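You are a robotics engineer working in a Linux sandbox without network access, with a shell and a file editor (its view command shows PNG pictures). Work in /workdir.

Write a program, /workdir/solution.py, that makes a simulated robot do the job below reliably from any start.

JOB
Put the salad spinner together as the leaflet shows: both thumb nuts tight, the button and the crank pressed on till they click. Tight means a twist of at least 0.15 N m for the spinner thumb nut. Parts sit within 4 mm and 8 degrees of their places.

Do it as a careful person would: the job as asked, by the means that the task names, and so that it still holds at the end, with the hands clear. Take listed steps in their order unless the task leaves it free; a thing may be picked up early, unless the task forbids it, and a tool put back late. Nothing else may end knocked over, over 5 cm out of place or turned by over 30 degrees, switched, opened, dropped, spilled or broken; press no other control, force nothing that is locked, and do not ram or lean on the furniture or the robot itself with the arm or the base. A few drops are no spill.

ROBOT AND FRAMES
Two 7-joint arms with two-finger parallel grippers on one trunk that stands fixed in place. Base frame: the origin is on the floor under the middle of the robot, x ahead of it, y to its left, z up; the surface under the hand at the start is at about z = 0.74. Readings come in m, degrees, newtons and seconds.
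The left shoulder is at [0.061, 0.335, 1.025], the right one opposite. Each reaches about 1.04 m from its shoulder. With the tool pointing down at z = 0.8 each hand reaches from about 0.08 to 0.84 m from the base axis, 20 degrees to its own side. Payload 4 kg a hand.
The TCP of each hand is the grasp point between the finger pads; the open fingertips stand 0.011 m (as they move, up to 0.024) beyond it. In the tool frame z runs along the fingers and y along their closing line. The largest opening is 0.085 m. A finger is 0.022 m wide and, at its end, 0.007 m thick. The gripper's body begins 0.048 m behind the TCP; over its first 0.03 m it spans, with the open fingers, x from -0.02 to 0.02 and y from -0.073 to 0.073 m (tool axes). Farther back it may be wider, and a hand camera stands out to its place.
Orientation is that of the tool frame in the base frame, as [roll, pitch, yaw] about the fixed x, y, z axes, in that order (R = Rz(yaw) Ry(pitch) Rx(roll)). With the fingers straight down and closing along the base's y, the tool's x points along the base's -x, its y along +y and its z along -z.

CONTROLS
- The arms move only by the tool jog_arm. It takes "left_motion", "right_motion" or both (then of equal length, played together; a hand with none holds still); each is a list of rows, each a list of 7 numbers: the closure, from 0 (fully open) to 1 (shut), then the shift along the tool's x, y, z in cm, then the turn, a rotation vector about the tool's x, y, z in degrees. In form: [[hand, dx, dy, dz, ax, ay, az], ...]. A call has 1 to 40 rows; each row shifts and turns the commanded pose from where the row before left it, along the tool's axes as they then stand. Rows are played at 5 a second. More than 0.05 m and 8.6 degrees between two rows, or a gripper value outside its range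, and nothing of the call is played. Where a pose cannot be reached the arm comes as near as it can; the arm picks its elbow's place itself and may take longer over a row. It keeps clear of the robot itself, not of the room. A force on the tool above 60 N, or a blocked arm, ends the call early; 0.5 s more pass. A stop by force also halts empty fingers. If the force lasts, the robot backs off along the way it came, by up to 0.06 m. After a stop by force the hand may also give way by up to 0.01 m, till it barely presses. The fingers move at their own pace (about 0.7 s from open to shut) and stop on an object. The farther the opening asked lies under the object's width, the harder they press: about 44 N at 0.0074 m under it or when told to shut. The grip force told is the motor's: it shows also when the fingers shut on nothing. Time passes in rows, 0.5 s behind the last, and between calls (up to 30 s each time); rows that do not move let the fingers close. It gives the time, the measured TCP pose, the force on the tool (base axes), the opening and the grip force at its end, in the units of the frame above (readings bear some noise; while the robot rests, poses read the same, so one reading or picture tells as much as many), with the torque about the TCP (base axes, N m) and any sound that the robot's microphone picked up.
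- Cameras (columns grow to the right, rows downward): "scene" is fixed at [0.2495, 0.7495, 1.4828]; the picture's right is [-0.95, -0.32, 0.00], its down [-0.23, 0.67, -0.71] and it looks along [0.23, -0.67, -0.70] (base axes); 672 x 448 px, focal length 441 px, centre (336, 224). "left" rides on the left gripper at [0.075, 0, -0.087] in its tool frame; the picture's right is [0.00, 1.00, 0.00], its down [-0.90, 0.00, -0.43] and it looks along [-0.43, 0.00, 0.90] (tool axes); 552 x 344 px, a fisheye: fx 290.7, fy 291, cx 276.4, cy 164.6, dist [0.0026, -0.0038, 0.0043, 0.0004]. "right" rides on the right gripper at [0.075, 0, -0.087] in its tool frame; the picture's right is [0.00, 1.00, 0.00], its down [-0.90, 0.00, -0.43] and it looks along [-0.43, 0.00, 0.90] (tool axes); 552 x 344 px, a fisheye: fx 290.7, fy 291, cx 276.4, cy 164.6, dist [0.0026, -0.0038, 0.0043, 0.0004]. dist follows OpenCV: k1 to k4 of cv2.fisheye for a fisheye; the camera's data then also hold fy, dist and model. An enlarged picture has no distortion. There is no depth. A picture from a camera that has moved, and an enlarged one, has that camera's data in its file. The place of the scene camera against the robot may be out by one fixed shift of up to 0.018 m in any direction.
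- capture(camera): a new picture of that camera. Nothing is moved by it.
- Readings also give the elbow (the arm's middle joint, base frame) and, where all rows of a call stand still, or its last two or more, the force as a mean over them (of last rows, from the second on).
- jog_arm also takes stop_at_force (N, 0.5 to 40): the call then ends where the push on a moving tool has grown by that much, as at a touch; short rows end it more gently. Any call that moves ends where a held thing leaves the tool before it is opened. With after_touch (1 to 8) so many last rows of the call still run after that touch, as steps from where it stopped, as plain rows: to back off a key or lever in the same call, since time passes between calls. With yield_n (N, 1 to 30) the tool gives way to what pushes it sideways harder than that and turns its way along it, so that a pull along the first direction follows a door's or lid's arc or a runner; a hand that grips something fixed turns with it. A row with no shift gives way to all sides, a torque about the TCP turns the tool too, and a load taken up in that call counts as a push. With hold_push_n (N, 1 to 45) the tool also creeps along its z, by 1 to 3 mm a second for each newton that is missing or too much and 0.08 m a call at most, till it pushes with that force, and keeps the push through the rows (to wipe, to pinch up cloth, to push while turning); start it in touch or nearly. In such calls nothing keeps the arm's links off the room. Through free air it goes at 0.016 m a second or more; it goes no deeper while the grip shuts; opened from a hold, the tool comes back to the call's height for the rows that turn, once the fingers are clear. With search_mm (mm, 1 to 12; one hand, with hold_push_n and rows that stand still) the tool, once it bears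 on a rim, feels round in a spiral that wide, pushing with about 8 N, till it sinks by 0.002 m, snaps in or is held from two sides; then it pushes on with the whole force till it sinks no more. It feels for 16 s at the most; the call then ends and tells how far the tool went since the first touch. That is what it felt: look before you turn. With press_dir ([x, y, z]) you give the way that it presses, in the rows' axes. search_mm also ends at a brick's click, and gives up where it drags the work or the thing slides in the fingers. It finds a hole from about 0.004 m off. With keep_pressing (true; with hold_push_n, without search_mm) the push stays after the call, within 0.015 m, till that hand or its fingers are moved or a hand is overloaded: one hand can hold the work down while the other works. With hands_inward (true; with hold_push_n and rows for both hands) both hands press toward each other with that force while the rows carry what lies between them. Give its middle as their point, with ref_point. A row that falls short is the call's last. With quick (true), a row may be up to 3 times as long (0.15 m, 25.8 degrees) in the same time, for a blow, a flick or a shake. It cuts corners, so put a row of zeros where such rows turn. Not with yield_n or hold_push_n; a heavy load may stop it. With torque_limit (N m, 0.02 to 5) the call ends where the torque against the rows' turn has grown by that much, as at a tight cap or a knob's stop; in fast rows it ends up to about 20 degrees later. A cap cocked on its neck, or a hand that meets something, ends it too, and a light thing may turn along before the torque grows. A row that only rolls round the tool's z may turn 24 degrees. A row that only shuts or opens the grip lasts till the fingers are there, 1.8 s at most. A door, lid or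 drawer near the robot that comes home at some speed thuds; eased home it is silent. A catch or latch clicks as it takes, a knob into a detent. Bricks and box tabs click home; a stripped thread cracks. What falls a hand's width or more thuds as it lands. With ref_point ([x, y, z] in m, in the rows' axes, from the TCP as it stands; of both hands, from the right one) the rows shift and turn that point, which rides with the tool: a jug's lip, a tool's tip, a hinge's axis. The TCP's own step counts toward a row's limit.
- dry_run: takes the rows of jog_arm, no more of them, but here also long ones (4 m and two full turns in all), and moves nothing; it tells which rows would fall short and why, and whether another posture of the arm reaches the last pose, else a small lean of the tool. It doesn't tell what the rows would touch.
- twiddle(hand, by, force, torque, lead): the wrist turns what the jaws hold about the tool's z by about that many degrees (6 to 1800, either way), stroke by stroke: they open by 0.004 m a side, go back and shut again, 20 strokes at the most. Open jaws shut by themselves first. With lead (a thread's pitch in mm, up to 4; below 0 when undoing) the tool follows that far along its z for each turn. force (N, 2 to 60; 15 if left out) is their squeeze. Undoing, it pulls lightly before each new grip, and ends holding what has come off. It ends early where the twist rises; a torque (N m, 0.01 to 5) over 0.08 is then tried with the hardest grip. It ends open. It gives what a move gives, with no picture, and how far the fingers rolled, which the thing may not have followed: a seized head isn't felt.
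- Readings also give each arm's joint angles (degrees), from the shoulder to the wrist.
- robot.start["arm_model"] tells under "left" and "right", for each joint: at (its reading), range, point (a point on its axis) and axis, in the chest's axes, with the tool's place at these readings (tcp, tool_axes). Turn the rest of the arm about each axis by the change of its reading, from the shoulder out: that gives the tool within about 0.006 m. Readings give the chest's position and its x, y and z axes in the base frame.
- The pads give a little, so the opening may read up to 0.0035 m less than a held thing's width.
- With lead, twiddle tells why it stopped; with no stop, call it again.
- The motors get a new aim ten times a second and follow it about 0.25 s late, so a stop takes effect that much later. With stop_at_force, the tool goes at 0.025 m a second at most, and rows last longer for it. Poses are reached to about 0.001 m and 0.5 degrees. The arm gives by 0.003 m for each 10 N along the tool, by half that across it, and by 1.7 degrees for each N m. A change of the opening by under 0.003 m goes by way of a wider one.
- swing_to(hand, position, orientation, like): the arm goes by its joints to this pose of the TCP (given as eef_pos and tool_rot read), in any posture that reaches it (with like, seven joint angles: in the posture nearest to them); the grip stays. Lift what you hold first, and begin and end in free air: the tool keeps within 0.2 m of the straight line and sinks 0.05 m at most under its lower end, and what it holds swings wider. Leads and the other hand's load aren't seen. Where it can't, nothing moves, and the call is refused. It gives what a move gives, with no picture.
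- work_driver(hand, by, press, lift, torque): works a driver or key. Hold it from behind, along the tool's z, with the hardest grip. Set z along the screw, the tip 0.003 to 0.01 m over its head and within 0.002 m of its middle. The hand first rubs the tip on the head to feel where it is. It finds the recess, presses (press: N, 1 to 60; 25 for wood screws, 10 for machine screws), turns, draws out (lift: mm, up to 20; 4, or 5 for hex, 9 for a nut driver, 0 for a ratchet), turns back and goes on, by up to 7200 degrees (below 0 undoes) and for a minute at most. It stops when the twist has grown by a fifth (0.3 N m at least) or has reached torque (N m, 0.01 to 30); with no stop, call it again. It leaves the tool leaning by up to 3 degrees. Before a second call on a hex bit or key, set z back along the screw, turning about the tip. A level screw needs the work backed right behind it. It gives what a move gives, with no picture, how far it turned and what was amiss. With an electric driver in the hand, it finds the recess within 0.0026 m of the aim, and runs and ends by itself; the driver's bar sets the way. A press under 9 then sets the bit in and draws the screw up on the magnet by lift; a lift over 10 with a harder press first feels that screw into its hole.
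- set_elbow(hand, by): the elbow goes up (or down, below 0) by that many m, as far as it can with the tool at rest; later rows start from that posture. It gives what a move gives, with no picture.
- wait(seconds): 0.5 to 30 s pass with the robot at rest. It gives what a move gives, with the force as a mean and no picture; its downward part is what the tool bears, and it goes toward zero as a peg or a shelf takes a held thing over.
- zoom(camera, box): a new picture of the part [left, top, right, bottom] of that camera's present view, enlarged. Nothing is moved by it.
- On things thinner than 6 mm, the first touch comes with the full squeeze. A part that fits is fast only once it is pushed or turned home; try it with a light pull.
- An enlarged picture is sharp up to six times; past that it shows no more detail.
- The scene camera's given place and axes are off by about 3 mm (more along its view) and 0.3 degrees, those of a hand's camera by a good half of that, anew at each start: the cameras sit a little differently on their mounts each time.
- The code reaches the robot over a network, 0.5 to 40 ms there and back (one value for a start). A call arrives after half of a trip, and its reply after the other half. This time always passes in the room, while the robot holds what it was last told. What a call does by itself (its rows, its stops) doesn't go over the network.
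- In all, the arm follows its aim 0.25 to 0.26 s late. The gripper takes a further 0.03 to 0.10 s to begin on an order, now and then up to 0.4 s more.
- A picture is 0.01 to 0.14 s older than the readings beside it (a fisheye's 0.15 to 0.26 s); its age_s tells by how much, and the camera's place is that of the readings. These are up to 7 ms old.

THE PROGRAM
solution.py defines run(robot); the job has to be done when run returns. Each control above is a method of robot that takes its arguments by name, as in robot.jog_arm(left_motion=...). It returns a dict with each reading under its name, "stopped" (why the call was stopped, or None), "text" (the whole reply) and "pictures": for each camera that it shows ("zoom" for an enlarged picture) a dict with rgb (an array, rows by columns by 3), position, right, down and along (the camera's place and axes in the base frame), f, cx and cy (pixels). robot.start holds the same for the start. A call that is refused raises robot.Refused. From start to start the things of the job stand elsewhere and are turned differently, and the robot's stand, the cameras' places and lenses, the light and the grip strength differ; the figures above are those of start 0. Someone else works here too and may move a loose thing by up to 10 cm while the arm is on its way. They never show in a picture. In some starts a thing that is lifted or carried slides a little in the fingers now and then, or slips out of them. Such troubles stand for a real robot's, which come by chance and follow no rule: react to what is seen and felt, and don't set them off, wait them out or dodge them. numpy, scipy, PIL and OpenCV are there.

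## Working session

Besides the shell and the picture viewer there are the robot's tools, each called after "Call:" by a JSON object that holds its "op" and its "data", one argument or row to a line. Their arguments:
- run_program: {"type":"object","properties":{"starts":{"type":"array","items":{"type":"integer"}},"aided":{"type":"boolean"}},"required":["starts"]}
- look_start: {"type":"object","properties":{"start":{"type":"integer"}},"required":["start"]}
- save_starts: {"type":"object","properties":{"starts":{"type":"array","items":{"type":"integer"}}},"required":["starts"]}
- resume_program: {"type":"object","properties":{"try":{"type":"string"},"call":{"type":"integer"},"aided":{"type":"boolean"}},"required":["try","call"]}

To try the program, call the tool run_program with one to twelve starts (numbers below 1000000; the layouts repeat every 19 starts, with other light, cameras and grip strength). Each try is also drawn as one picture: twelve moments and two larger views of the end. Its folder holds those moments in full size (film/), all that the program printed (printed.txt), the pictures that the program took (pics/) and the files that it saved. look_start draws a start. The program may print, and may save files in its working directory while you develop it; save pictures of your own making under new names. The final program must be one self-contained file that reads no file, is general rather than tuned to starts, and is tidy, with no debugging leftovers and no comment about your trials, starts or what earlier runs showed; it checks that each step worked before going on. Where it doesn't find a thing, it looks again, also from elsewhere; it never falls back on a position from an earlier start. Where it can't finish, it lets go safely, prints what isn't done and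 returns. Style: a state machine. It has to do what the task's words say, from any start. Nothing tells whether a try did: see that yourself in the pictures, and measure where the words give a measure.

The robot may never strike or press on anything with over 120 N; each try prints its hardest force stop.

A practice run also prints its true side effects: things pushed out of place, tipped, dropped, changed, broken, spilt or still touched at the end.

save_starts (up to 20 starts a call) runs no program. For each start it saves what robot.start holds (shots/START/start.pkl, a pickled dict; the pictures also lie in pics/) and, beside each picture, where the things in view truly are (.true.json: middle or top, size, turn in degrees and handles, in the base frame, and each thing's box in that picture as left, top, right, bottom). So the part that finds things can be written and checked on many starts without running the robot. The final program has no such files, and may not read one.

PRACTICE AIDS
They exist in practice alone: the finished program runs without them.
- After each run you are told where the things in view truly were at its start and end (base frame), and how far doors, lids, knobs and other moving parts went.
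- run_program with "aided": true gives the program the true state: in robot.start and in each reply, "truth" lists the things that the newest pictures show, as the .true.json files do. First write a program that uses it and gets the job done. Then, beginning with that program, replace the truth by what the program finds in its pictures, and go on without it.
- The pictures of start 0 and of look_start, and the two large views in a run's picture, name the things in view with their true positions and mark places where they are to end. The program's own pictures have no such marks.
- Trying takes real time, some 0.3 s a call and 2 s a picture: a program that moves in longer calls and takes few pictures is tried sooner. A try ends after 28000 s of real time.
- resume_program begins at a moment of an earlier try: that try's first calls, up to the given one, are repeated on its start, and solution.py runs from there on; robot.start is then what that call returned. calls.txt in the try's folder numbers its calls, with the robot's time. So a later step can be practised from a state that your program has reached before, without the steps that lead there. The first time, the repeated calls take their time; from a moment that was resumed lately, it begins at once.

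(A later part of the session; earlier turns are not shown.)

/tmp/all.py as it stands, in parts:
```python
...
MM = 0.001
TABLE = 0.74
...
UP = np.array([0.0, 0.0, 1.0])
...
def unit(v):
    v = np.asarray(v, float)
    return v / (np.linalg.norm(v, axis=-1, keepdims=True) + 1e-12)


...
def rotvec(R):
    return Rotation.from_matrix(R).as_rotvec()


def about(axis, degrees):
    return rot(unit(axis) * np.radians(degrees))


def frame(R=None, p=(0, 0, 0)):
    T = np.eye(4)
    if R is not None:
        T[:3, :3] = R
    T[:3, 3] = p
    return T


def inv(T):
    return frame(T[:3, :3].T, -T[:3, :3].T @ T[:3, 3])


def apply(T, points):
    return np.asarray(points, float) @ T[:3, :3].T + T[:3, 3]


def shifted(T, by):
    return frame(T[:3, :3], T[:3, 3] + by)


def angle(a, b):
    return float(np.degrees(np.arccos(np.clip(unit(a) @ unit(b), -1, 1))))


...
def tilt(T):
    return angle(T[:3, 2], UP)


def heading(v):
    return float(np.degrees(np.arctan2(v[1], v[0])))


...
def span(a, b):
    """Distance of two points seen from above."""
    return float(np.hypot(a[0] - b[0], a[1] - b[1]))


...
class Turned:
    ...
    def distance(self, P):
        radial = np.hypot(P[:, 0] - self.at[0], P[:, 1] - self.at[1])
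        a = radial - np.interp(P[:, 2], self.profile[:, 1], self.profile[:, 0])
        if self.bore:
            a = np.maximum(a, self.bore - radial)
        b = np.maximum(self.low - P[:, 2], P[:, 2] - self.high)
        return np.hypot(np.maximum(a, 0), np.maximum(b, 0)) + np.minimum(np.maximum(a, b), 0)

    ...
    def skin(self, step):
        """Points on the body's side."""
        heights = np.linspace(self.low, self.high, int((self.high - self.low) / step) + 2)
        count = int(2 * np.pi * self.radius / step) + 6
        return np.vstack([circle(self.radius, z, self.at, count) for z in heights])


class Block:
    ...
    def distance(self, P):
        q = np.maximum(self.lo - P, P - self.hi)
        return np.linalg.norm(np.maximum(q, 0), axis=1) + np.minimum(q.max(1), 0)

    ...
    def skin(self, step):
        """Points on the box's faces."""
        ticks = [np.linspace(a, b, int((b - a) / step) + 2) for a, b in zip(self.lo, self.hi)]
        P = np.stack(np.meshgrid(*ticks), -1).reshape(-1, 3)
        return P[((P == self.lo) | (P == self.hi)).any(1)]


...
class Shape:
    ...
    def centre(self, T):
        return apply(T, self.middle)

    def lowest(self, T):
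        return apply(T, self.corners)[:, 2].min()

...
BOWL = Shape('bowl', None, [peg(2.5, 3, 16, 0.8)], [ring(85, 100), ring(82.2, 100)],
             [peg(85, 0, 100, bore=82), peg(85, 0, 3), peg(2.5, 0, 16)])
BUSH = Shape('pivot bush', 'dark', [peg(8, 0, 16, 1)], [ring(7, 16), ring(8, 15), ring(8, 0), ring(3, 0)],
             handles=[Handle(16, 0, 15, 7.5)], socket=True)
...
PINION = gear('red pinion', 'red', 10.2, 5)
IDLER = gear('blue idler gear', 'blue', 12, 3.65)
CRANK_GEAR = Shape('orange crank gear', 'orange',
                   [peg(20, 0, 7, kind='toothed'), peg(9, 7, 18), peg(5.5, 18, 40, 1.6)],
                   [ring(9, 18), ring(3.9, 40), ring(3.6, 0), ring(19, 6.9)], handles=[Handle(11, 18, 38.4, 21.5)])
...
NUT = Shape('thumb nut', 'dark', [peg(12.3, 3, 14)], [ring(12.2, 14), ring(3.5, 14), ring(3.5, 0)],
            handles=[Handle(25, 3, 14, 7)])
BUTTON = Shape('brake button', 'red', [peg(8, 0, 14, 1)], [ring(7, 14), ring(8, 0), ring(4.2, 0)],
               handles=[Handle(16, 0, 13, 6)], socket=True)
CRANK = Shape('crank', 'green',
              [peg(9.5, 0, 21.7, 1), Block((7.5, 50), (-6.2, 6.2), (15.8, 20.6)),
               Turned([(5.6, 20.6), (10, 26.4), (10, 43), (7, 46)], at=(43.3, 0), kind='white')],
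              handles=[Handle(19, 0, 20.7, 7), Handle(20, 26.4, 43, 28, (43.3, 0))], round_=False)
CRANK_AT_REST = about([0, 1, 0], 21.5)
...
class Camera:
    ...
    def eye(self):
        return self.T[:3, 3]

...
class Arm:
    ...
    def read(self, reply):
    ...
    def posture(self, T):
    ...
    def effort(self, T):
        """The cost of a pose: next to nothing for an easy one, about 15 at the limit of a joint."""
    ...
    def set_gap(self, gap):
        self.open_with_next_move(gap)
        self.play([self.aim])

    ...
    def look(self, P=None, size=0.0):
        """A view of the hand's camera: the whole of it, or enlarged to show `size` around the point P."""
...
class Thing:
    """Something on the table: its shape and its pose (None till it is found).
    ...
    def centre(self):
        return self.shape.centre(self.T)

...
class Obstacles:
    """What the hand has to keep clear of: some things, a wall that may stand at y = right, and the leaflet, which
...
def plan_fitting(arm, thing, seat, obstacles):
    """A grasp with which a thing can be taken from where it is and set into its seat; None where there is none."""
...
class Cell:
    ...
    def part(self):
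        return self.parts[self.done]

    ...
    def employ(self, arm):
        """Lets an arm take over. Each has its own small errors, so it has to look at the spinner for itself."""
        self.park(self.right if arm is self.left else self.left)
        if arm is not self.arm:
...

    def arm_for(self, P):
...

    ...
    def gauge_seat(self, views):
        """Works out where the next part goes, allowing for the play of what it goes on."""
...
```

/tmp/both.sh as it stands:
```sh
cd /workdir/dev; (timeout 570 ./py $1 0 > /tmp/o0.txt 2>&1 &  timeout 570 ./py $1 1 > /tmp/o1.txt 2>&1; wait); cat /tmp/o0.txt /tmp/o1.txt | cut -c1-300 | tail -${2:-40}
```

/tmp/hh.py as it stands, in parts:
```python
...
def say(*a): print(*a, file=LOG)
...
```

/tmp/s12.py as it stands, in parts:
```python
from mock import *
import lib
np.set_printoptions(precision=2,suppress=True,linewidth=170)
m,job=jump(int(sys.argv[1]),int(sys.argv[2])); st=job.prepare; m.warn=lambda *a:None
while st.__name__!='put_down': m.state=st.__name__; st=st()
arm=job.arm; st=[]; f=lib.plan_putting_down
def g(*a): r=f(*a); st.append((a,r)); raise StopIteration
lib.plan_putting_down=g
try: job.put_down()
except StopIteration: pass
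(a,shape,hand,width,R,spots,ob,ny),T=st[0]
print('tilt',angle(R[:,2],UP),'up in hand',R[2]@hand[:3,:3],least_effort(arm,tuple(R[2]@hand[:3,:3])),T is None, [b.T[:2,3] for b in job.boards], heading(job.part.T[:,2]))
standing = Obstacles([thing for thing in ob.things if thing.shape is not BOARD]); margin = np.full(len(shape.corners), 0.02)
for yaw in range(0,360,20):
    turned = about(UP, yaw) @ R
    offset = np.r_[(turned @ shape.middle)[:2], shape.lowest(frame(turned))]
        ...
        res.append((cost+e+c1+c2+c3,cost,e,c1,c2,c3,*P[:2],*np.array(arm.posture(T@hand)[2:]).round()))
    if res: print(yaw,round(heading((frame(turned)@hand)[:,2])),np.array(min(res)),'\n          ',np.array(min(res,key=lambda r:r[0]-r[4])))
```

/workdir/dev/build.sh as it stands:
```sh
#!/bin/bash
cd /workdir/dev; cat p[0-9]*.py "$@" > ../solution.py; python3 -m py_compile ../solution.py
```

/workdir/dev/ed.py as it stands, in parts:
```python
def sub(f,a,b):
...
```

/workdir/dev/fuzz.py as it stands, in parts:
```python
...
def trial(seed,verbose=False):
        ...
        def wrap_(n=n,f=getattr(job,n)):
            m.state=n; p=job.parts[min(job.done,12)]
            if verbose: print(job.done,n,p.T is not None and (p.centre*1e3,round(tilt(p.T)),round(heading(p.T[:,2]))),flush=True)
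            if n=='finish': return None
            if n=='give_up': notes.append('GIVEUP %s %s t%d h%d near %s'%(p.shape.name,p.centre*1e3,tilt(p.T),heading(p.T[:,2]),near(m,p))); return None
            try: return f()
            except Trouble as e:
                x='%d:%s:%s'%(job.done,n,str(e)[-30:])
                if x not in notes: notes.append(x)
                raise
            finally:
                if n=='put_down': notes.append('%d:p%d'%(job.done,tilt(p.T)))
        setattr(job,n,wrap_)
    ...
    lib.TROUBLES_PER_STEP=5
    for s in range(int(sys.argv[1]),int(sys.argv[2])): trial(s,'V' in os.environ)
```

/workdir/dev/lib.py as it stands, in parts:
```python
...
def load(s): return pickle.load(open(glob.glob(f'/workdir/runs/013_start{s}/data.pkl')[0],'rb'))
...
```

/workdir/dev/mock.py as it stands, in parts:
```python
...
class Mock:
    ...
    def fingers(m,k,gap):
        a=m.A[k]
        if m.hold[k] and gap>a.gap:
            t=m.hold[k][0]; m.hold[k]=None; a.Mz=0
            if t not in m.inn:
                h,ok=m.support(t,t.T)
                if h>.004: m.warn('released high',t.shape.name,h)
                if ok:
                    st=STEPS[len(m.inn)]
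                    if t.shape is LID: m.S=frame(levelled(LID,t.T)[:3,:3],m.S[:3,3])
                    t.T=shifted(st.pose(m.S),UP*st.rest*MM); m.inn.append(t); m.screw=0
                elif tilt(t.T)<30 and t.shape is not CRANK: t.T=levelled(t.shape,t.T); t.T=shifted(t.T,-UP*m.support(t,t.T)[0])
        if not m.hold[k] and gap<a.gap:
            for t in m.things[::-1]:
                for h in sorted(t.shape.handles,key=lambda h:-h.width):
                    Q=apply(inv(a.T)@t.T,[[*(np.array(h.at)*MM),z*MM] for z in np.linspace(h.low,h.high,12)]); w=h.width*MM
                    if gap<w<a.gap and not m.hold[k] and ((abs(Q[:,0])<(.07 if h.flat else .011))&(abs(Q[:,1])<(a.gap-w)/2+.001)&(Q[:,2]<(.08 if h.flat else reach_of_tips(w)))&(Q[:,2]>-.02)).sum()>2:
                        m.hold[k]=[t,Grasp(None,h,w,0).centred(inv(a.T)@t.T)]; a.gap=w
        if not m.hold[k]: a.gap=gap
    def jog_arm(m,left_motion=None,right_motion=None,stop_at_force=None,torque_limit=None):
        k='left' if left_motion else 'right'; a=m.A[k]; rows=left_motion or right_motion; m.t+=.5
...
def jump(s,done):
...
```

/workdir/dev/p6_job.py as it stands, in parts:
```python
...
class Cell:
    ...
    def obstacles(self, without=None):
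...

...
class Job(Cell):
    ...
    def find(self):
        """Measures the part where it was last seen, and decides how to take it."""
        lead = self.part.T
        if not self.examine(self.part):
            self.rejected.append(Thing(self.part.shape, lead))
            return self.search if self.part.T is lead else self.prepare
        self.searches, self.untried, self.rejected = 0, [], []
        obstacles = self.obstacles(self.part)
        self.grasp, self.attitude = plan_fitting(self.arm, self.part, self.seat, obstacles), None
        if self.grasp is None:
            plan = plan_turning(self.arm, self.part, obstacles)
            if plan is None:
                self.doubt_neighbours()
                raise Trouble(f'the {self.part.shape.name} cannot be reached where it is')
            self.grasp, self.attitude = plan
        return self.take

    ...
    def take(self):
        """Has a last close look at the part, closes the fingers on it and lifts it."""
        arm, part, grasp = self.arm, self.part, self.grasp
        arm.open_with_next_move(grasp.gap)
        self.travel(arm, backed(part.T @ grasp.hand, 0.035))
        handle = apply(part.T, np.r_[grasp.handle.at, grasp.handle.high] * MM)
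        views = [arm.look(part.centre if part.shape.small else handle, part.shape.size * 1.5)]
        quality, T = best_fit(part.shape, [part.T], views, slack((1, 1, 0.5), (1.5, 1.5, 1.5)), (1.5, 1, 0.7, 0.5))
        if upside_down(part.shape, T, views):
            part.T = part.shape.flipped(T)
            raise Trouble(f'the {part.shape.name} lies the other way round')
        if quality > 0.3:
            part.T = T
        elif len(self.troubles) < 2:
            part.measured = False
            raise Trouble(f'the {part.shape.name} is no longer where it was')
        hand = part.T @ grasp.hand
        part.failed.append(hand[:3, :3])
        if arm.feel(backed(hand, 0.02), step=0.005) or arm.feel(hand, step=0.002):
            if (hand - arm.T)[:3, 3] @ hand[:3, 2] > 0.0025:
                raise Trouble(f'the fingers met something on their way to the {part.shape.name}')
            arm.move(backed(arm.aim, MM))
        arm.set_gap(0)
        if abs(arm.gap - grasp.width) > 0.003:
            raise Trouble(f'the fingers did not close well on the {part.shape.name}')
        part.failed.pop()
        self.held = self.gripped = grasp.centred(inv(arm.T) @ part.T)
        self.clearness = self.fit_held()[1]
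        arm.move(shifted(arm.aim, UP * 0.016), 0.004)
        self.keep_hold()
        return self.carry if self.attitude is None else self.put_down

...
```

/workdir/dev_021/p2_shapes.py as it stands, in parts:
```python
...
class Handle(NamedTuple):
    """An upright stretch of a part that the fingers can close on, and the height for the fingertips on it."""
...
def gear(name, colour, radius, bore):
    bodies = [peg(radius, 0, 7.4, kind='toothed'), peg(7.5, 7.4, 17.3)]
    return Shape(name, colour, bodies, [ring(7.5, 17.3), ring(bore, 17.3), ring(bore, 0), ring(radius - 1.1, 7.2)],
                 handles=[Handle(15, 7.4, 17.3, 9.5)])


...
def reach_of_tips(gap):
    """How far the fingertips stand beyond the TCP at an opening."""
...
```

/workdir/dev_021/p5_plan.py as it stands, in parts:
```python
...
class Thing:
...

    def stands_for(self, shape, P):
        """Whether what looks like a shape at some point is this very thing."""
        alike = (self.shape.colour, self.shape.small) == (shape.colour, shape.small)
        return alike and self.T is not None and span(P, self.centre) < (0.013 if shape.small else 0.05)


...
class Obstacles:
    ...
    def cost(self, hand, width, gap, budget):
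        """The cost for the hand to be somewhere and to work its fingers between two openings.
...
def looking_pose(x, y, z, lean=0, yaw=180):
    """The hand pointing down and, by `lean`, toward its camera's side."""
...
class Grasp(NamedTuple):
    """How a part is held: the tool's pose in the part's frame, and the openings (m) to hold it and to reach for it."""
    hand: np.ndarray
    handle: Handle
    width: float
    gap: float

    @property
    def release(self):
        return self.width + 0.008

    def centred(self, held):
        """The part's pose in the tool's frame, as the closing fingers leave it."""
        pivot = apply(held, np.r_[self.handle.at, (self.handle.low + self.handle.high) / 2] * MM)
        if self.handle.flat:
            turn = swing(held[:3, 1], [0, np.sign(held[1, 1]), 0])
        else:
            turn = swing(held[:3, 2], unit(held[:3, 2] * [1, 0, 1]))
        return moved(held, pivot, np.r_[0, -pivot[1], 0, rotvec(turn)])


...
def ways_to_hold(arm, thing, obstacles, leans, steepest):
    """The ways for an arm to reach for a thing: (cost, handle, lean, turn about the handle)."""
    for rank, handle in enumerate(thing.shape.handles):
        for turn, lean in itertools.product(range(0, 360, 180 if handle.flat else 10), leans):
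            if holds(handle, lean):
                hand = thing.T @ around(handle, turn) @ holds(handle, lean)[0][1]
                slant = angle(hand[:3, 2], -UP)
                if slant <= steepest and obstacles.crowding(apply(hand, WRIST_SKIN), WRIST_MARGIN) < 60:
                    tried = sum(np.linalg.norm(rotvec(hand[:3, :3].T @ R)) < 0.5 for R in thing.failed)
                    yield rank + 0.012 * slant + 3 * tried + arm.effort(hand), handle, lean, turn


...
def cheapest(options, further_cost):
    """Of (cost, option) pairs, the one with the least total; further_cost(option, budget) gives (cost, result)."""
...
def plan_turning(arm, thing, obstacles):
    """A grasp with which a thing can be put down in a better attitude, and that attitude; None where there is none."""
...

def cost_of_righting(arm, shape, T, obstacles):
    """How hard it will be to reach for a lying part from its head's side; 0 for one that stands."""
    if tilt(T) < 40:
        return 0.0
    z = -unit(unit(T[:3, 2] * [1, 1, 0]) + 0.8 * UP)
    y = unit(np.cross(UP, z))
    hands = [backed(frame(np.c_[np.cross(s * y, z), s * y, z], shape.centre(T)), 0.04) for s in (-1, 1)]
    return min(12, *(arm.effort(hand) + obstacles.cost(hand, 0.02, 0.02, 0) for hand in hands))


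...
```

```bash
cd /workdir/dev; grep -B1 'W11 effort left 22' /tmp/o1.txt | cut -c1-60; python3 - <<'EOF'
import json
for t in json.load(open('/workdir/shots/0/pics/000_scene.true.json'))['things']:
    if 'gear' in t['name'] or 'pinion' in t['name']: print(t['name'],t.get('size'))
EOF
python3 - <<'EOF'
s=open('/tmp/s12.py').read()
a=s.index("m,job=jump"); b=s.index("(a,shape,hand")
s=s[:a].replace('from mock','from fuzz')+'''st=[]; f=lib.plan_putting_down
def g(*a):
    r=f(*a)
    if r is not None and a[0].posture(r@a[2]).bend>103: st.append((a,r)); raise StopIteration
    return r
lib.plan_putting_down=g
try: trial(int(sys.argv[1]))
except StopIteration: pass
arm=st[0][0][0]
'''+s[b:].replace(", [b.T[:2,3] for b in job.boards], heading(job.part.T[:,2])",",arm.posture(arm.T)[2:]").replace(""",'\\n          ',np.array(min(res,key=lambda r:r[0]-r[4])))""",")")
open('/tmp/s15.py','w').write(s)
EOF
./py /tmp/s15.py 49 | cut -c1-200
```

```text
45 done 13 26s 11:p179 11:p179 11:p94 
     W11 effort left 22 [-41.  83.  36.  38. 114. 323.] put_
red pinion [0.02, 0.02, 0.017]
blue idler gear [0.024, 0.024, 0.017]
orange crank gear [0.04, 0.04, 0.04]
gear cover [0.146, 0.052, 0.023]
tilt 94.99999999989498 up in hand [ 0.87 -0.   -0.48] 7.076032952974057 False (-1.7231137555801948, 46.46577809123025, 92.57614690550743, 6.674875034095703, 64.38728117429957, 169.20314061211891)
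60 -20 [ 24.7   19.58   2.63   1.15   0.     1.34   0.44  -0.37 -80.    72.    65.    89.    50.   309.  ]
80 0 [ 15.35   9.82   4.63   0.     0.31   0.59   0.35  -0.25 -91.    69.    73.    71.    68.   319.  ]
100 20 [ 11.13   7.01   3.83   0.     0.     0.3    0.38  -0.19 -86.    74.    61.    58.    80.   316.  ]
120 40 [ 29.29   7.01  21.97   0.     0.     0.31   0.38  -0.19 -83.    90.    18.    50.   107.   303.  ]
140 60 [ 38.65   1.76  12.07   0.     0.    24.82   0.53   0.15 -54.    66.    84.    56.    76.   332.  ]
160 80 [ 25.82   0.7   23.26   0.     0.     1.87   0.47   0.27 -45.    64.    93.    48.    76.   340.  ]
180 100 [  9.45   1.53   7.62   0.     0.     0.3    0.53   0.18 -41.    81.    41.    36.   108.   326.  ]
200 120 [ 20.33   0.94  19.09   0.     0.     0.3    0.47   0.24 -32.    77.    53.    25.   107.   338.  ]
220 140 [135.9    0.23  29.63   0.34   0.   105.69   0.44   0.33 -18.    74.    60.    20.   104.   344.  ]
280 -160 [ 26.33   7.23   8.58   0.01   0.    10.5    0.32  -0.22 -41.    85.    32.   -51.    99.    52.  ]
300 -140 [ 46.88   9.11  15.06   1.25   0.    21.46   0.32  -0.25 -40.    73.    62.   -62.    76.    45.  ]
320 -120 [ 32.46  18.77   3.83   0.     0.     9.87   0.41  -0.37 -43.    79.    47.   -72.    64.    62.  ]
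340 -100 [ 34.51  24.13   2.84   0.     0.     7.54   0.53  -0.4  -41.    82.    40.   -77.    51.    72.  ]
```

```bash
cd /workdir/dev; cat > _e.py <<'EOF'
from ed import *
sub('p2_shapes.py',"handles=[Handle(15, 7.4, 17.3, 9.5)])","handles=[Handle(15, 7.4, 17.3, 9.5), Handle(2 * radius, 0, 7.4, 1.5)])")
sub('p5_plan.py','''    """How a part is held: the tool's pose in the part's frame, and the openings (m) to hold it and to reach for it."""
''','''    """How a part is held: the tool's pose in the part's frame, the handle (None where it is held anyhow), and the
    openings (m) to hold it and to reach for it."""
''')
sub('p5_plan.py','''as the closing fingers leave it."""
''','''as the closing fingers leave it."""
        if self.handle is None:
            return held
''')
sub('p5_plan.py','''def cost_of_righting(''','''def plan_fetching(arm, thing, obstacles):
    """A grasp across a small thing, whichever way round, that gets it out of a tight spot, and the attitude to put it
    down in; None where there is none."""
    P, options = apply(thing.T, thing.shape.corners) - thing.centre, []
    for yaw, lean in itertools.product(range(0, 360, 10), range(-40, 41, 5) if thing.shape.small else []):
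        R = looking_pose(0, 0, 0, lean, yaw)[:3, :3]
        low, high = (P @ R[:, 1]).min(), (P @ R[:, 1]).max()
        low_corner = [-0.015 * R[2, 0], -(low + high) / 2, reach_of_tips(0)]
        hand = frame(R, thing.centre + UP * (P[:, 2].min() + 0.0045) - R @ low_corner)
        width = round(high - low, 3)
        if width < 0.06:
            options.append((arm.effort(hand) + 0.05 * abs(lean) + 100 * width + 3 * thing.tries(R),
                            Grasp(inv(thing.T) @ hand, None, width, width + 0.008)))
    return cheapest(options, lambda grasp, budget: (obstacles.cost(thing.T @ grasp.hand, 0.008, grasp.gap, budget),
                                                    (grasp, thing.T[:3, :3])))[1]


def cost_of_righting(''')
sub('p5_plan.py','''                    tried = sum(np.linalg.norm(rotvec(hand[:3, :3].T @ R)) < 0.5 for R in thing.failed)
                    yield rank + 0.012 * slant + 3 * tried + arm.effort(hand), handle, lean, turn
''','''                    yield rank + 0.012 * slant + 3 * thing.tries(hand[:3, :3]) + arm.effort(hand), handle, lean, turn
''')
sub('p5_plan.py','''    def stands_for(self''','''    def tries(self, R):
        """How often a grasp with about this attitude of the hand has been of no use."""
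        return sum(np.linalg.norm(rotvec(R.T @ earlier)) < 0.5 for earlier in self.failed)

    def stands_for(self''')
sub('p6_job.py',"            plan = plan_turning(self.arm, self.part, obstacles)\n","            plan = plan_turning(self.arm, self.part, obstacles) or plan_fetching(self.arm, self.part, obstacles)\n")
sub('p6_job.py','''        handle = apply(part.T, np.r_[grasp.handle.at, grasp.handle.high] * MM)
        views = [arm.look(part.centre if part.shape.small else handle, part.shape.size * 1.5)]
''','''        target = part.centre if part.shape.small else apply(part.T, np.r_[grasp.handle.at, grasp.handle.high] * MM)
        views = [arm.look(target, part.shape.size * 1.5)]
''')
sub('p6_job.py','''        arm.set_gap(0)
        if abs(arm.gap - grasp.width) > 0.003:
''','''        arm.set_gap(0)
        if grasp.handle is None:
            grasp = self.grasp = grasp._replace(width=max(round(arm.gap, 3), 0.008))
        if abs(arm.gap - grasp.width) > 0.003:
''')
s=open('mock.py').read()
s=s.replace("        if not m.hold[k]: a.gap=gap\n","""        if not m.hold[k] and gap==0 and m.state=='take' and m.job.grasp.handle is None:
            t=min(m.things,key=lambda t:span(t.centre,m.job.part.centre)); m.hold[k]=[t,inv(a.T)@t.T]; a.gap=m.job.grasp.width
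        if not m.hold[k]: a.gap=gap
""").replace("        if not m.hold[k] and gap<a.gap:\n","        if not m.hold[k] and gap<a.gap and not(m.state=='take' and m.job.grasp.handle is None):\n")
open('mock.py','w').write(s)
s=open('fuzz.py').read()
s=s.replace("notes.append('%d:p%d'%(job.done,tilt(p.T)))","notes.append('%d:%s%d'%(job.done,'p' if job.grasp.handle else 'F',tilt(p.T)))")
s=s.replace("    for s in range(int(sys.argv[1]),int(sys.argv[2])):","    for s in (map(int,sys.argv[2:]) if sys.argv[1]=='-' else range(int(sys.argv[1]),int(sys.argv[2]))):")
open('fuzz.py','w').write(s)
EOF
python3 _e.py; rm _e.py; (timeout 560 python3 fuzz.py - 2 5 8 9 14 18 > /tmp/o0.txt 2>&1 &  timeout 560 python3 fuzz.py - 21 28 30 34 47 49 > /tmp/o1.txt 2>&1; wait); cat /tmp/o0.txt /tmp/o1.txt | cut -c1-220
```

```text
2 done 13 21s 0:F89 0:p24 12:p21 
     W12 effort right 16 [ 35.  62.  22.  15. 109. 132.] check
5 done 13 34s 0:p179 0:p94 0:p24 4:p179 4:p94 4:p12
8 done 13 25s 7:F89 7:p12
9 done 13 19s 4:p99 4:p12
14 done 13 20s 0:F89 0:p0 11:p12
18 done 13 17s 0:F89 0:p0 4:p99 4:p12
21 done 13 33s 0:p89 0:p0 5:p107 
     W5 effort left 17 [-52.  61.  48.  26. 112. 287.] put_down 5:p12 7:p12 12:p89 12:p21
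28 done 13 25s 0:F89 0:p0 5:p179 5:p94 5:p0
30 done 13 31s 0:p89 0:p0 5:p179 5:p94 5:p0 7:p89 7:p12
34 done 13 21s 4:p179 4:p94 4:p12 
     W12 effort left 18 [-32.  66.  21.  -8. 111. 204.] fit
47 done 13 22s 4:p179 4:p94 4:p12
49 done 13 24s 0:p179 
     W0 effort left 18 [-42.  83.  35.  36. 113. 323.] put_down 0:p94 0:p24 5:p107 
     W5 effort left 15 [-39.  83.  41.  41. 112. 324.] put_down 5:p24 12:p89 
     W12 effort right 16 [ 54.  50. 125. -66.  66. 316.] put_down 12:p21
```

```bash
cd /workdir/dev; cat > /tmp/f2.py <<'EOF'
from fuzz import *
import collections
rng=np.random.default_rng(int(sys.argv[1])); C=collections.defaultdict(list)
for i in range(70):
    d=rng.choice([0,0,0,4,5,6,7,9,10,11,12]); m,job=jump(int(rng.integers(19)),d); p=job.part; sh=p.shape
    host,floor,r=(job.parts[3],10,85) if d else (job.bowl,3,82) if rng.random()<.6 else (job.parts[1],2.5,72)
    ob=job.obstacles(p)
    for _ in range(500):
        u=rng.random(); R=np.eye(3) if u<.45 else about([0,1,0],180) if u>.85 and sh in(BUSH,BUTTON,PINION,IDLER) else about([0,1,0],{PINION:100,IDLER:108,CRANK_GEAR:112,NUT:0}.get(sh,90))
        if sh is CRANK: R=CRANK_AT_REST if u<.5 else about([1,0,0],90)
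        R=about(UP,rng.uniform(0,360))@R; q=rng.uniform(-r,r,2)*MM
        if np.hypot(*q)>r*MM: continue
        T=frame(R,host.T[:3,3]+np.r_[q,0]-R@sh.middle); T=shifted(T,UP*(host.T[2,3]+(floor+.4)*MM-sh.lowest(T))); P=np.vstack([apply(T,s.skin(.002)) for s in sh.solids])
        if all(s.distance(apply(inv(t.T),P)).min()>0 for t in ob.things for s in t.shape.solids): break
    else: continue
    p.T=T; m.warn=lambda *a:None; job.employ(job.arm_for(p.centre)); job.gauge_seat([]); a=job.arm
    res='fit' if plan_fitting(a,p,job.seat,ob) else 'turn' if plan_turning(a,p,ob) else 'fetch' if plan_fetching(a,p,ob) else 'NONE(t%d r%d %s)'%(tilt(T),np.hypot(*q)*1e3,(apply(inv(host.T),p.centre)[:2]*1e3).round())
    C[sh.name,host.shape.name].append(res)
for k,v in sorted(C.items()): print(k,dict(collections.Counter(v)))
EOF
bash /tmp/both.sh /tmp/f2.py
```

```text
('blue idler gear', 'lid') {'fit': 3, 'turn': 3}
('brake button', 'lid') {'turn': 3, 'fit': 3, 'NONE(t89 r75 [ 20. -72.])': 1}
('brake plunger', 'lid') {'turn': 4, 'fit': 1}
('crank', 'lid') {'fit': 1, 'turn': 3}
('orange crank gear', 'lid') {'fetch': 1}
('pivot bush', 'basket') {'fit': 4, 'NONE(t0 r57 [-15.  56.])': 1, 'NONE(t0 r64 [47. 44.])': 1, 'NONE(t89 r36 [  4. -36.])': 1, 'NONE(t89 r47 [ 10. -47.])': 1, 'NONE(t0 r55 [-16.  53.])': 1, 'turn': 1, 'NONE(t179 r50 [-39.  33.])': 1}
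('pivot bush', 'bowl') {'fit': 3, 'turn': 2, 'NONE(t89 r59 [ 54. -25.])': 1, 'NONE(t89 r57 [ 55. -18.])': 1, 'NONE(t89 r68 [58. 36.])': 1, 'fetch': 3, 'NONE(t179 r73 [-71.  19.])': 1}
('red pinion', 'lid') {'turn': 4, 'fit': 5, 'NONE(t99 r42 [-40.  14.])': 1}
('thumb nut', 'lid') {'fit': 14}
('blue idler gear', 'lid') {'fit': 3}
('brake button', 'lid') {'turn': 5}
('brake plunger', 'lid') {'turn': 2, 'NONE(t89 r25 [-3. 25.])': 1, 'fit': 2}
('crank', 'lid') {'turn': 5, 'fit': 4}
('orange crank gear', 'lid') {'fit': 5}
('pivot bush', 'basket') {'fit': 2, 'NONE(t0 r50 [42. 28.])': 1, 'NONE(t89 r44 [ 20. -39.])': 1, 'fetch': 1, 'NONE(t179 r56 [ 29. -49.])': 1, 'turn': 3}
('pivot bush', 'bowl') {'turn': 5, 'fetch': 4, 'NONE(t89 r71 [ 55. -45.])': 1, 'NONE(t89 r67 [-67.  10.])': 1, 'NONE(t89 r53 [-22. -49.])': 1, 'fit': 6, 'NONE(t89 r60 [-44. -41.])': 1, 'NONE(t0 r72 [ -2. -73.])': 1}
('red pinion', 'lid') {'fit': 2, 'turn': 2}
('thumb nut', 'lid') {'fit': 10}
```

```bash
cd /workdir/dev; grep -m1 '== 0 pivot bush find' ../runs/021_start101/log.txt; grep -m1 '== 7 brake plunger find' ../runs/021_start102/log.txt; cat > /tmp/hx.py <<'EOF'
def RESUME(robot):
    global STOP_AT
    import glob
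    d,STOP_AT=('101',0) if robot.start['time']<200 else ('102',7)
    n=[int(l.split()[-1]) for l in open(f'/workdir/runs/021_start{d}/log.txt') if l.startswith('== %d '%STOP_AT) and ' find ' in l][0]; STOP_AT+=1
    return f'/workdir/runs/021_start{d}/states/{n:04d}_find.pkl'
_turning=plan_turning
def plan_turning(arm,thing,obstacles):
    if thing.moves>1: return _turning(arm,thing,obstacles)
    side=about(UP,(90,50)[thing.moves])@unit(thing.T[:3,2]*[1,1,0]); side*=np.sign(side[0])
    ghost=Thing(BOWL,frame(p=np.r_[thing.centre[:2],TABLE]+side*0.11))
    r=plan_fetching(arm,thing,Obstacles(obstacles.things+[ghost],obstacles.right,obstacles.far))
    say('    fetch',r and (r[0].width,angle((thing.T@r[0].hand)[:3,2],-UP),angle(r[0].hand[:3,1],UP)))
    return r
EOF
cat h.py /tmp/hx.py > /tmp/hh.py; ./build.sh /tmp/hh.py
```

```text
== 0 pivot bush find call 81
== 7 brake plunger find call 358
```

Call:
{"op": "resume_program", "data": {
  "try": "021_start101",
  "call": 81
}}

```text
start 101: the program ran to its end; ended at 260 s after 129 calls; force stops 0; side effects: none; picture: runs/023_start101/film.png
truly, at the start (base frame, m): spinner bowl middle [0.513, -0.028, 0.79], turned -84.0 degrees; pivot bush middle [0.58, 0.089, 0.748], turned -1.0 degrees; spinner basket middle [0.401, 0.443, 0.784], turned 117.0 degrees; drive disc middle [0.349, 0.204, 0.769], turned -176.0 degrees; spinner lid middle [0.531, -0.245, 0.771], turned -90.0 degrees; red pinion middle [0.324, -0.07, 0.748], turned -49.0 degrees; blue idler gear middle [0.418, -0.452, 0.754], turned 30.0 degrees; orange crank gear middle [0.292, -0.25, 0.764], turned 70.0 degrees; brake plunger middle [0.387, -0.149, 0.766], turned 52.0 degrees; gear cover middle [0.405, -0.271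, 0.759], turned -90.0 degrees; spinner thumb nut middle [0.341, 0.01, 0.747], turned -137.0 degrees; spinner thumb nut middle [0.619, 0.099, 0.752], turned -16.0 degrees; brake button middle [0.547, 0.291, 0.755], turned -120.0 degrees; spinner crank middle [0.496, -0.507, 0.757], turned 149.0 degrees; grey salad spinner board middle [0.471, -0.295, 0.752], turned -90.0 degrees; white salad spinner board middle [0.471, 0.255, 0.744], turned -90.0 degrees
truly, at the end (base frame, m): spinner bowl middle [0.513, -0.028, 0.79], turned -84.0 degrees; pivot bush middle [0.513, -0.028, 0.752], turned 129.0 degrees; spinner basket middle [0.401, 0.443, 0.784], turned 117.0 degrees; drive disc middle [0.349, 0.204, 0.769], turned -176.0 degrees; spinner lid middle [0.531, -0.245, 0.771], turned -90.0 degrees; red pinion middle [0.324, -0.07, 0.748], turned -49.0 degrees; blue idler gear middle [0.418, -0.452, 0.754], turned 30.0 degrees; orange crank gear middle [0.292, -0.25, 0.764], turned 70.0 degrees; brake plunger middle [0.387, -0.149, 0.766], turned 52.0 degrees; gear cover middle [0.405, -0.271, 0.759], turned -90.0 degrees; spinner thumb nut middle [0.341, 0.01, 0.747], turned -137.0 degrees; spinner thumb nut middle [0.619, 0.099, 0.752], turned -16.0 degrees; brake button middle [0.547, 0.291, 0.755], turned -120.0 degrees; spinner crank middle [0.496, -0.507, 0.757], turned 149.0 degrees; grey salad spinner board middle [0.471, -0.295, 0.752], turned -90.0 degrees; salad spinner leaflet middle [0.805, 0.026, 0.873], turned -89.0 degrees
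done 1 calls 210 cpu 12 0:put_down 0:put_down 0:put_down
```

Call:
{"op": "resume_program", "data": {
  "try": "021_start102",
  "call": 358
}}

```text
start 102: the program ran to its end; ended at 630 s after 129 calls; force stops 0; side effects: none; picture: runs/024_start102/film.png
truly, at the start (base frame, m): spinner bowl middle [0.425, -0.131, 0.79], turned -94.0 degrees; pivot bush middle [0.292, -0.031, 0.748], turned 161.0 degrees; spinner basket middle [0.486, 0.296, 0.787], turned -25.0 degrees; drive disc middle [0.345, 0.089, 0.769], turned -90.0 degrees; spinner lid middle [0.481, -0.345, 0.771], turned -90.0 degrees; red pinion middle [0.558, -0.151, 0.748], turned -117.0 degrees; blue idler gear middle [0.359, -0.264, 0.756], turned 130.0 degrees; orange crank gear middle [0.371, -0.486, 0.768], turned 44.0 degrees; brake plunger middle [0.233, -0.248, 0.746], turned 90.0 degrees; gear cover middle [0.355, -0.371, 0.759], turned -90.0 degrees; spinner thumb nut middle [0.266, 0.253, 0.755], turned -108.0 degrees; spinner thumb nut middle [0.477, 0.148, 0.755], turned 7.0 degrees; brake button middle [0.269, 0.2, 0.755], turned -41.0 degrees; spinner crank middle [0.518, -0.629, 0.757], turned 120.0 degrees; white salad spinner board middle [0.421, 0.155, 0.744], turned -90.0 degrees; grey salad spinner board middle [0.421, -0.395, 0.752], turned -90.0 degrees
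truly, at the end (base frame, m): spinner bowl middle [0.426, -0.132, 0.79], turned -94.0 degrees; pivot bush middle [0.426, -0.132, 0.752], turned -176.0 degrees; spinner basket middle [0.426, -0.132, 0.786], turned -68.0 degrees; drive disc middle [0.427, -0.132, 0.84], turned -105.0 degrees; spinner lid middle [0.426, -0.132, 0.856], turned -96.0 degrees; red pinion middle [0.427, -0.132, 0.851], turned -36.0 degrees; blue idler gear middle [0.424, -0.153, 0.851], turned -106.0 degrees; orange crank gear middle [0.42, -0.185, 0.863], turned 95.0 degrees; brake plunger middle [0.429, -0.108, 0.861], turned -150.0 degrees; gear cover middle [0.355, -0.371, 0.759], turned -90.0 degrees; spinner thumb nut middle [0.266, 0.253, 0.755], turned -108.0 degrees; spinner thumb nut middle [0.477, 0.148, 0.755], turned 7.0 degrees; brake button middle [0.269, 0.2, 0.755], turned -41.0 degrees; spinner crank middle [0.518, -0.629, 0.757], turned 120.0 degrees; grey salad spinner board middle [0.421, -0.395, 0.752], turned -90.0 degrees; salad spinner leaflet middle [0.715, -0.081, 0.873], turned -94.0 degrees
done 8 calls 487 cpu 15 7:put_down 7:put_down 7:put_down
```

```bash
cd /workdir/runs; for d in 023_* 024_*; do grep 'fetch\|examine\] q0.[6-9]\|plan_\|TROUB\|fit_held\|sits' $d/log.txt | cut -c1-130; grep -B3 'fit_held' $d/log.txt | grep -o 'jog_1 .*gap[0-9.]*/[0-9]*N' | grep -o 'gap.*' | tr '\n' ' '; echo; done
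```

```text
    measure[examine] q0.74 thumb nut c[341.1   8.8 748.4] foot741.4 tilt0.0 yaw-1.0 
    measure[examine] q0.61 thumb nut c[618.6  97.8 752.5] foot747.6 tilt45.3 yaw-13.1 
    measure[examine] q0.68 pivot bush c[579.4  88.4 746.2] foot746.1 tilt88.8 yaw-1.2 
    plan_fitting None 0.0s
    fetch None
    best_fit[fit_held] q0.66 pivot bush c[580.1  87.6 747.3] foot747.2 tilt89.2 yaw-0.3 
    plan_putting_down pivot bush c[485.1 179.5 755.7] foot755.5 tilt88.8 yaw-41.2
    measure[examine] q0.66 pivot bush c[486.7 181.8 755.3] foot756.5 tilt98.7 yaw-39.0 
    plan_fitting None 0.0s
    fetch (np.float64(0.022), 0.00011459665254114654, 40.534091146206464)
    best_fit[fit_held] q0.56 pivot bush c[485.7 181.8 755.6] foot756.7 tilt98.1 yaw-38.6 
    plan_putting_down pivot bush c[485.1 179.5 756.5] foot757.7 tilt98.7 yaw-39.0
    measure[examine] q0.73 pivot bush c[485. 178. 755.] foot754.6 tilt86.9 yaw-43.4 
    plan_fitting None 0.0s
    plan_turning ('w', 0.016, 'gap', 0.03, 'tcp', array([-12.7,  15.1,  22.7]), 'lean 36', 'slant 51') 2.9s
    best_fit[fit_held] q0.72 pivot bush c[484.8 178.8 755.6] foot755.3 tilt88.0 yaw-43.0 
    plan_putting_down pivot bush c[575.1 149.5 757. ] foot749.2 tilt12.0 yaw80.6
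    measure[examine] q0.72 pivot bush c[571.8 146.8 756.4] foot748.4 tilt0.0 yaw6.5 
    measure[examine] q0.69 thumb nut c[618.9  98.  752.5] foot747.6 tilt45.3 yaw7.8 
    plan_fitting ('w', 0.016, 'gap', 0.03, 'tcp', array([ 0. ,  0. , 31.4]), 'lean 0', 'slant 0') 0.1s
    best_fit[fit_held] q0.73 pivot bush c[571.3 145.9 756.5] foot748.5 tilt1.1 yaw6.3 
    best_fit[fit_held] q0.77 pivot bush c[510.9 -31.8 782.4] foot774.4 tilt0.3 yaw-7.2 
    best_fit[sits] q0.61 pivot bush c[512.9 -30.  751.4] foot743.4 tilt1.2 yaw-89.7 
gap15.4/26N gap21.5/26N gap15.8/27N gap15.5/27N 
    measure[examine] q0.88 brake plunger c[ 232.5 -247.2  746.6] foot746.6 tilt89.9 yaw89.3 
    plan_fitting None 0.0s
    fetch None
    best_fit[fit_held] q0.81 brake plunger c[ 232.1 -247.2  746.7] foot746.8 tilt90.2 yaw90.2 
    plan_putting_down brake plunger c[315.2  51.1 753.9] foot753.9 tilt89.9 yaw69.3
    measure[examine] q0.78 brake plunger c[316.5  50.7 754.1] foot754.5 tilt91.4 yaw74.5 
    plan_fitting None 0.0s
    fetch (np.float64(0.03), 30.000000000168498, 50.11744756515212)
    best_fit[fit_held] q0.28 brake plunger c[316.6  51.4 754. ] foot753.6 tilt88.8 yaw66.6 
    plan_putting_down brake plunger c[315.2  51.1 753.9] foot754.3 tilt91.4 yaw114.5
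    measure[examine] q0.82 brake plunger c[320.   54.2 754.1] foot753.6 tilt88.5 yaw-29.5 
    plan_fitting None 0.0s
    plan_turning ('w', 0.013000000000000001, 'gap', 0.027000000000000003, 'tcp', array([10.5, 18.2, 24.8]), 'lean 44', 'slant 45')
    best_fit[fit_held] q0.71 brake plunger c[319.4  54.3 753.9] foot753.8 tilt89.9 yaw-30.0 
    plan_putting_down brake plunger c[525.2  50.6 766.4] foot748.8 tilt12.0 yaw159.5
    measure[examine] q0.75 brake plunger c[519.7  46.3 765.7] foot747.7 tilt0.0 yaw-21.7 
    plan_fitting ('w', 0.008, 'gap', 0.022, 'tcp', array([ 0. ,  0. , 44.4]), 'lean 0', 'slant 0') 0.3s
    best_fit[fit_held] q0.75 brake plunger c[520.3  46.8 765.6] foot747.6 tilt0.6 yaw-21.7 
    best_fit[fit_held] q0.77 brake plunger c[ 428.4 -106.3  884.7] foot866.7 tilt1.1 yaw-76.8 
    best_fit[sits] q0.68 brake plunger c[ 429.3 -108.4  861.9] foot843.9 tilt0.1 yaw-96.7 
gap12.6/42N gap8.2/42N gap12.9/42N gap7.8/42N 
```

```bash
cd /workdir/dev; ./build.sh h.py; mkdir -p ../dev_025; cp p*.py h.py ../dev_025/; (SRC=/workdir/dev_025 nohup nice -n 19 python3 fuzz.py 60 200 > /tmp/fz.txt 2>&1 &) ; tail -2 ../solution.py
```

```text
    except Exception: say(traceback.format_exc()); print(traceback.format_exc()[-400:])
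    print('done', job.done, 'calls', PROXY.n, 'cpu %.0f' % time.process_time(), *NOTES)
```

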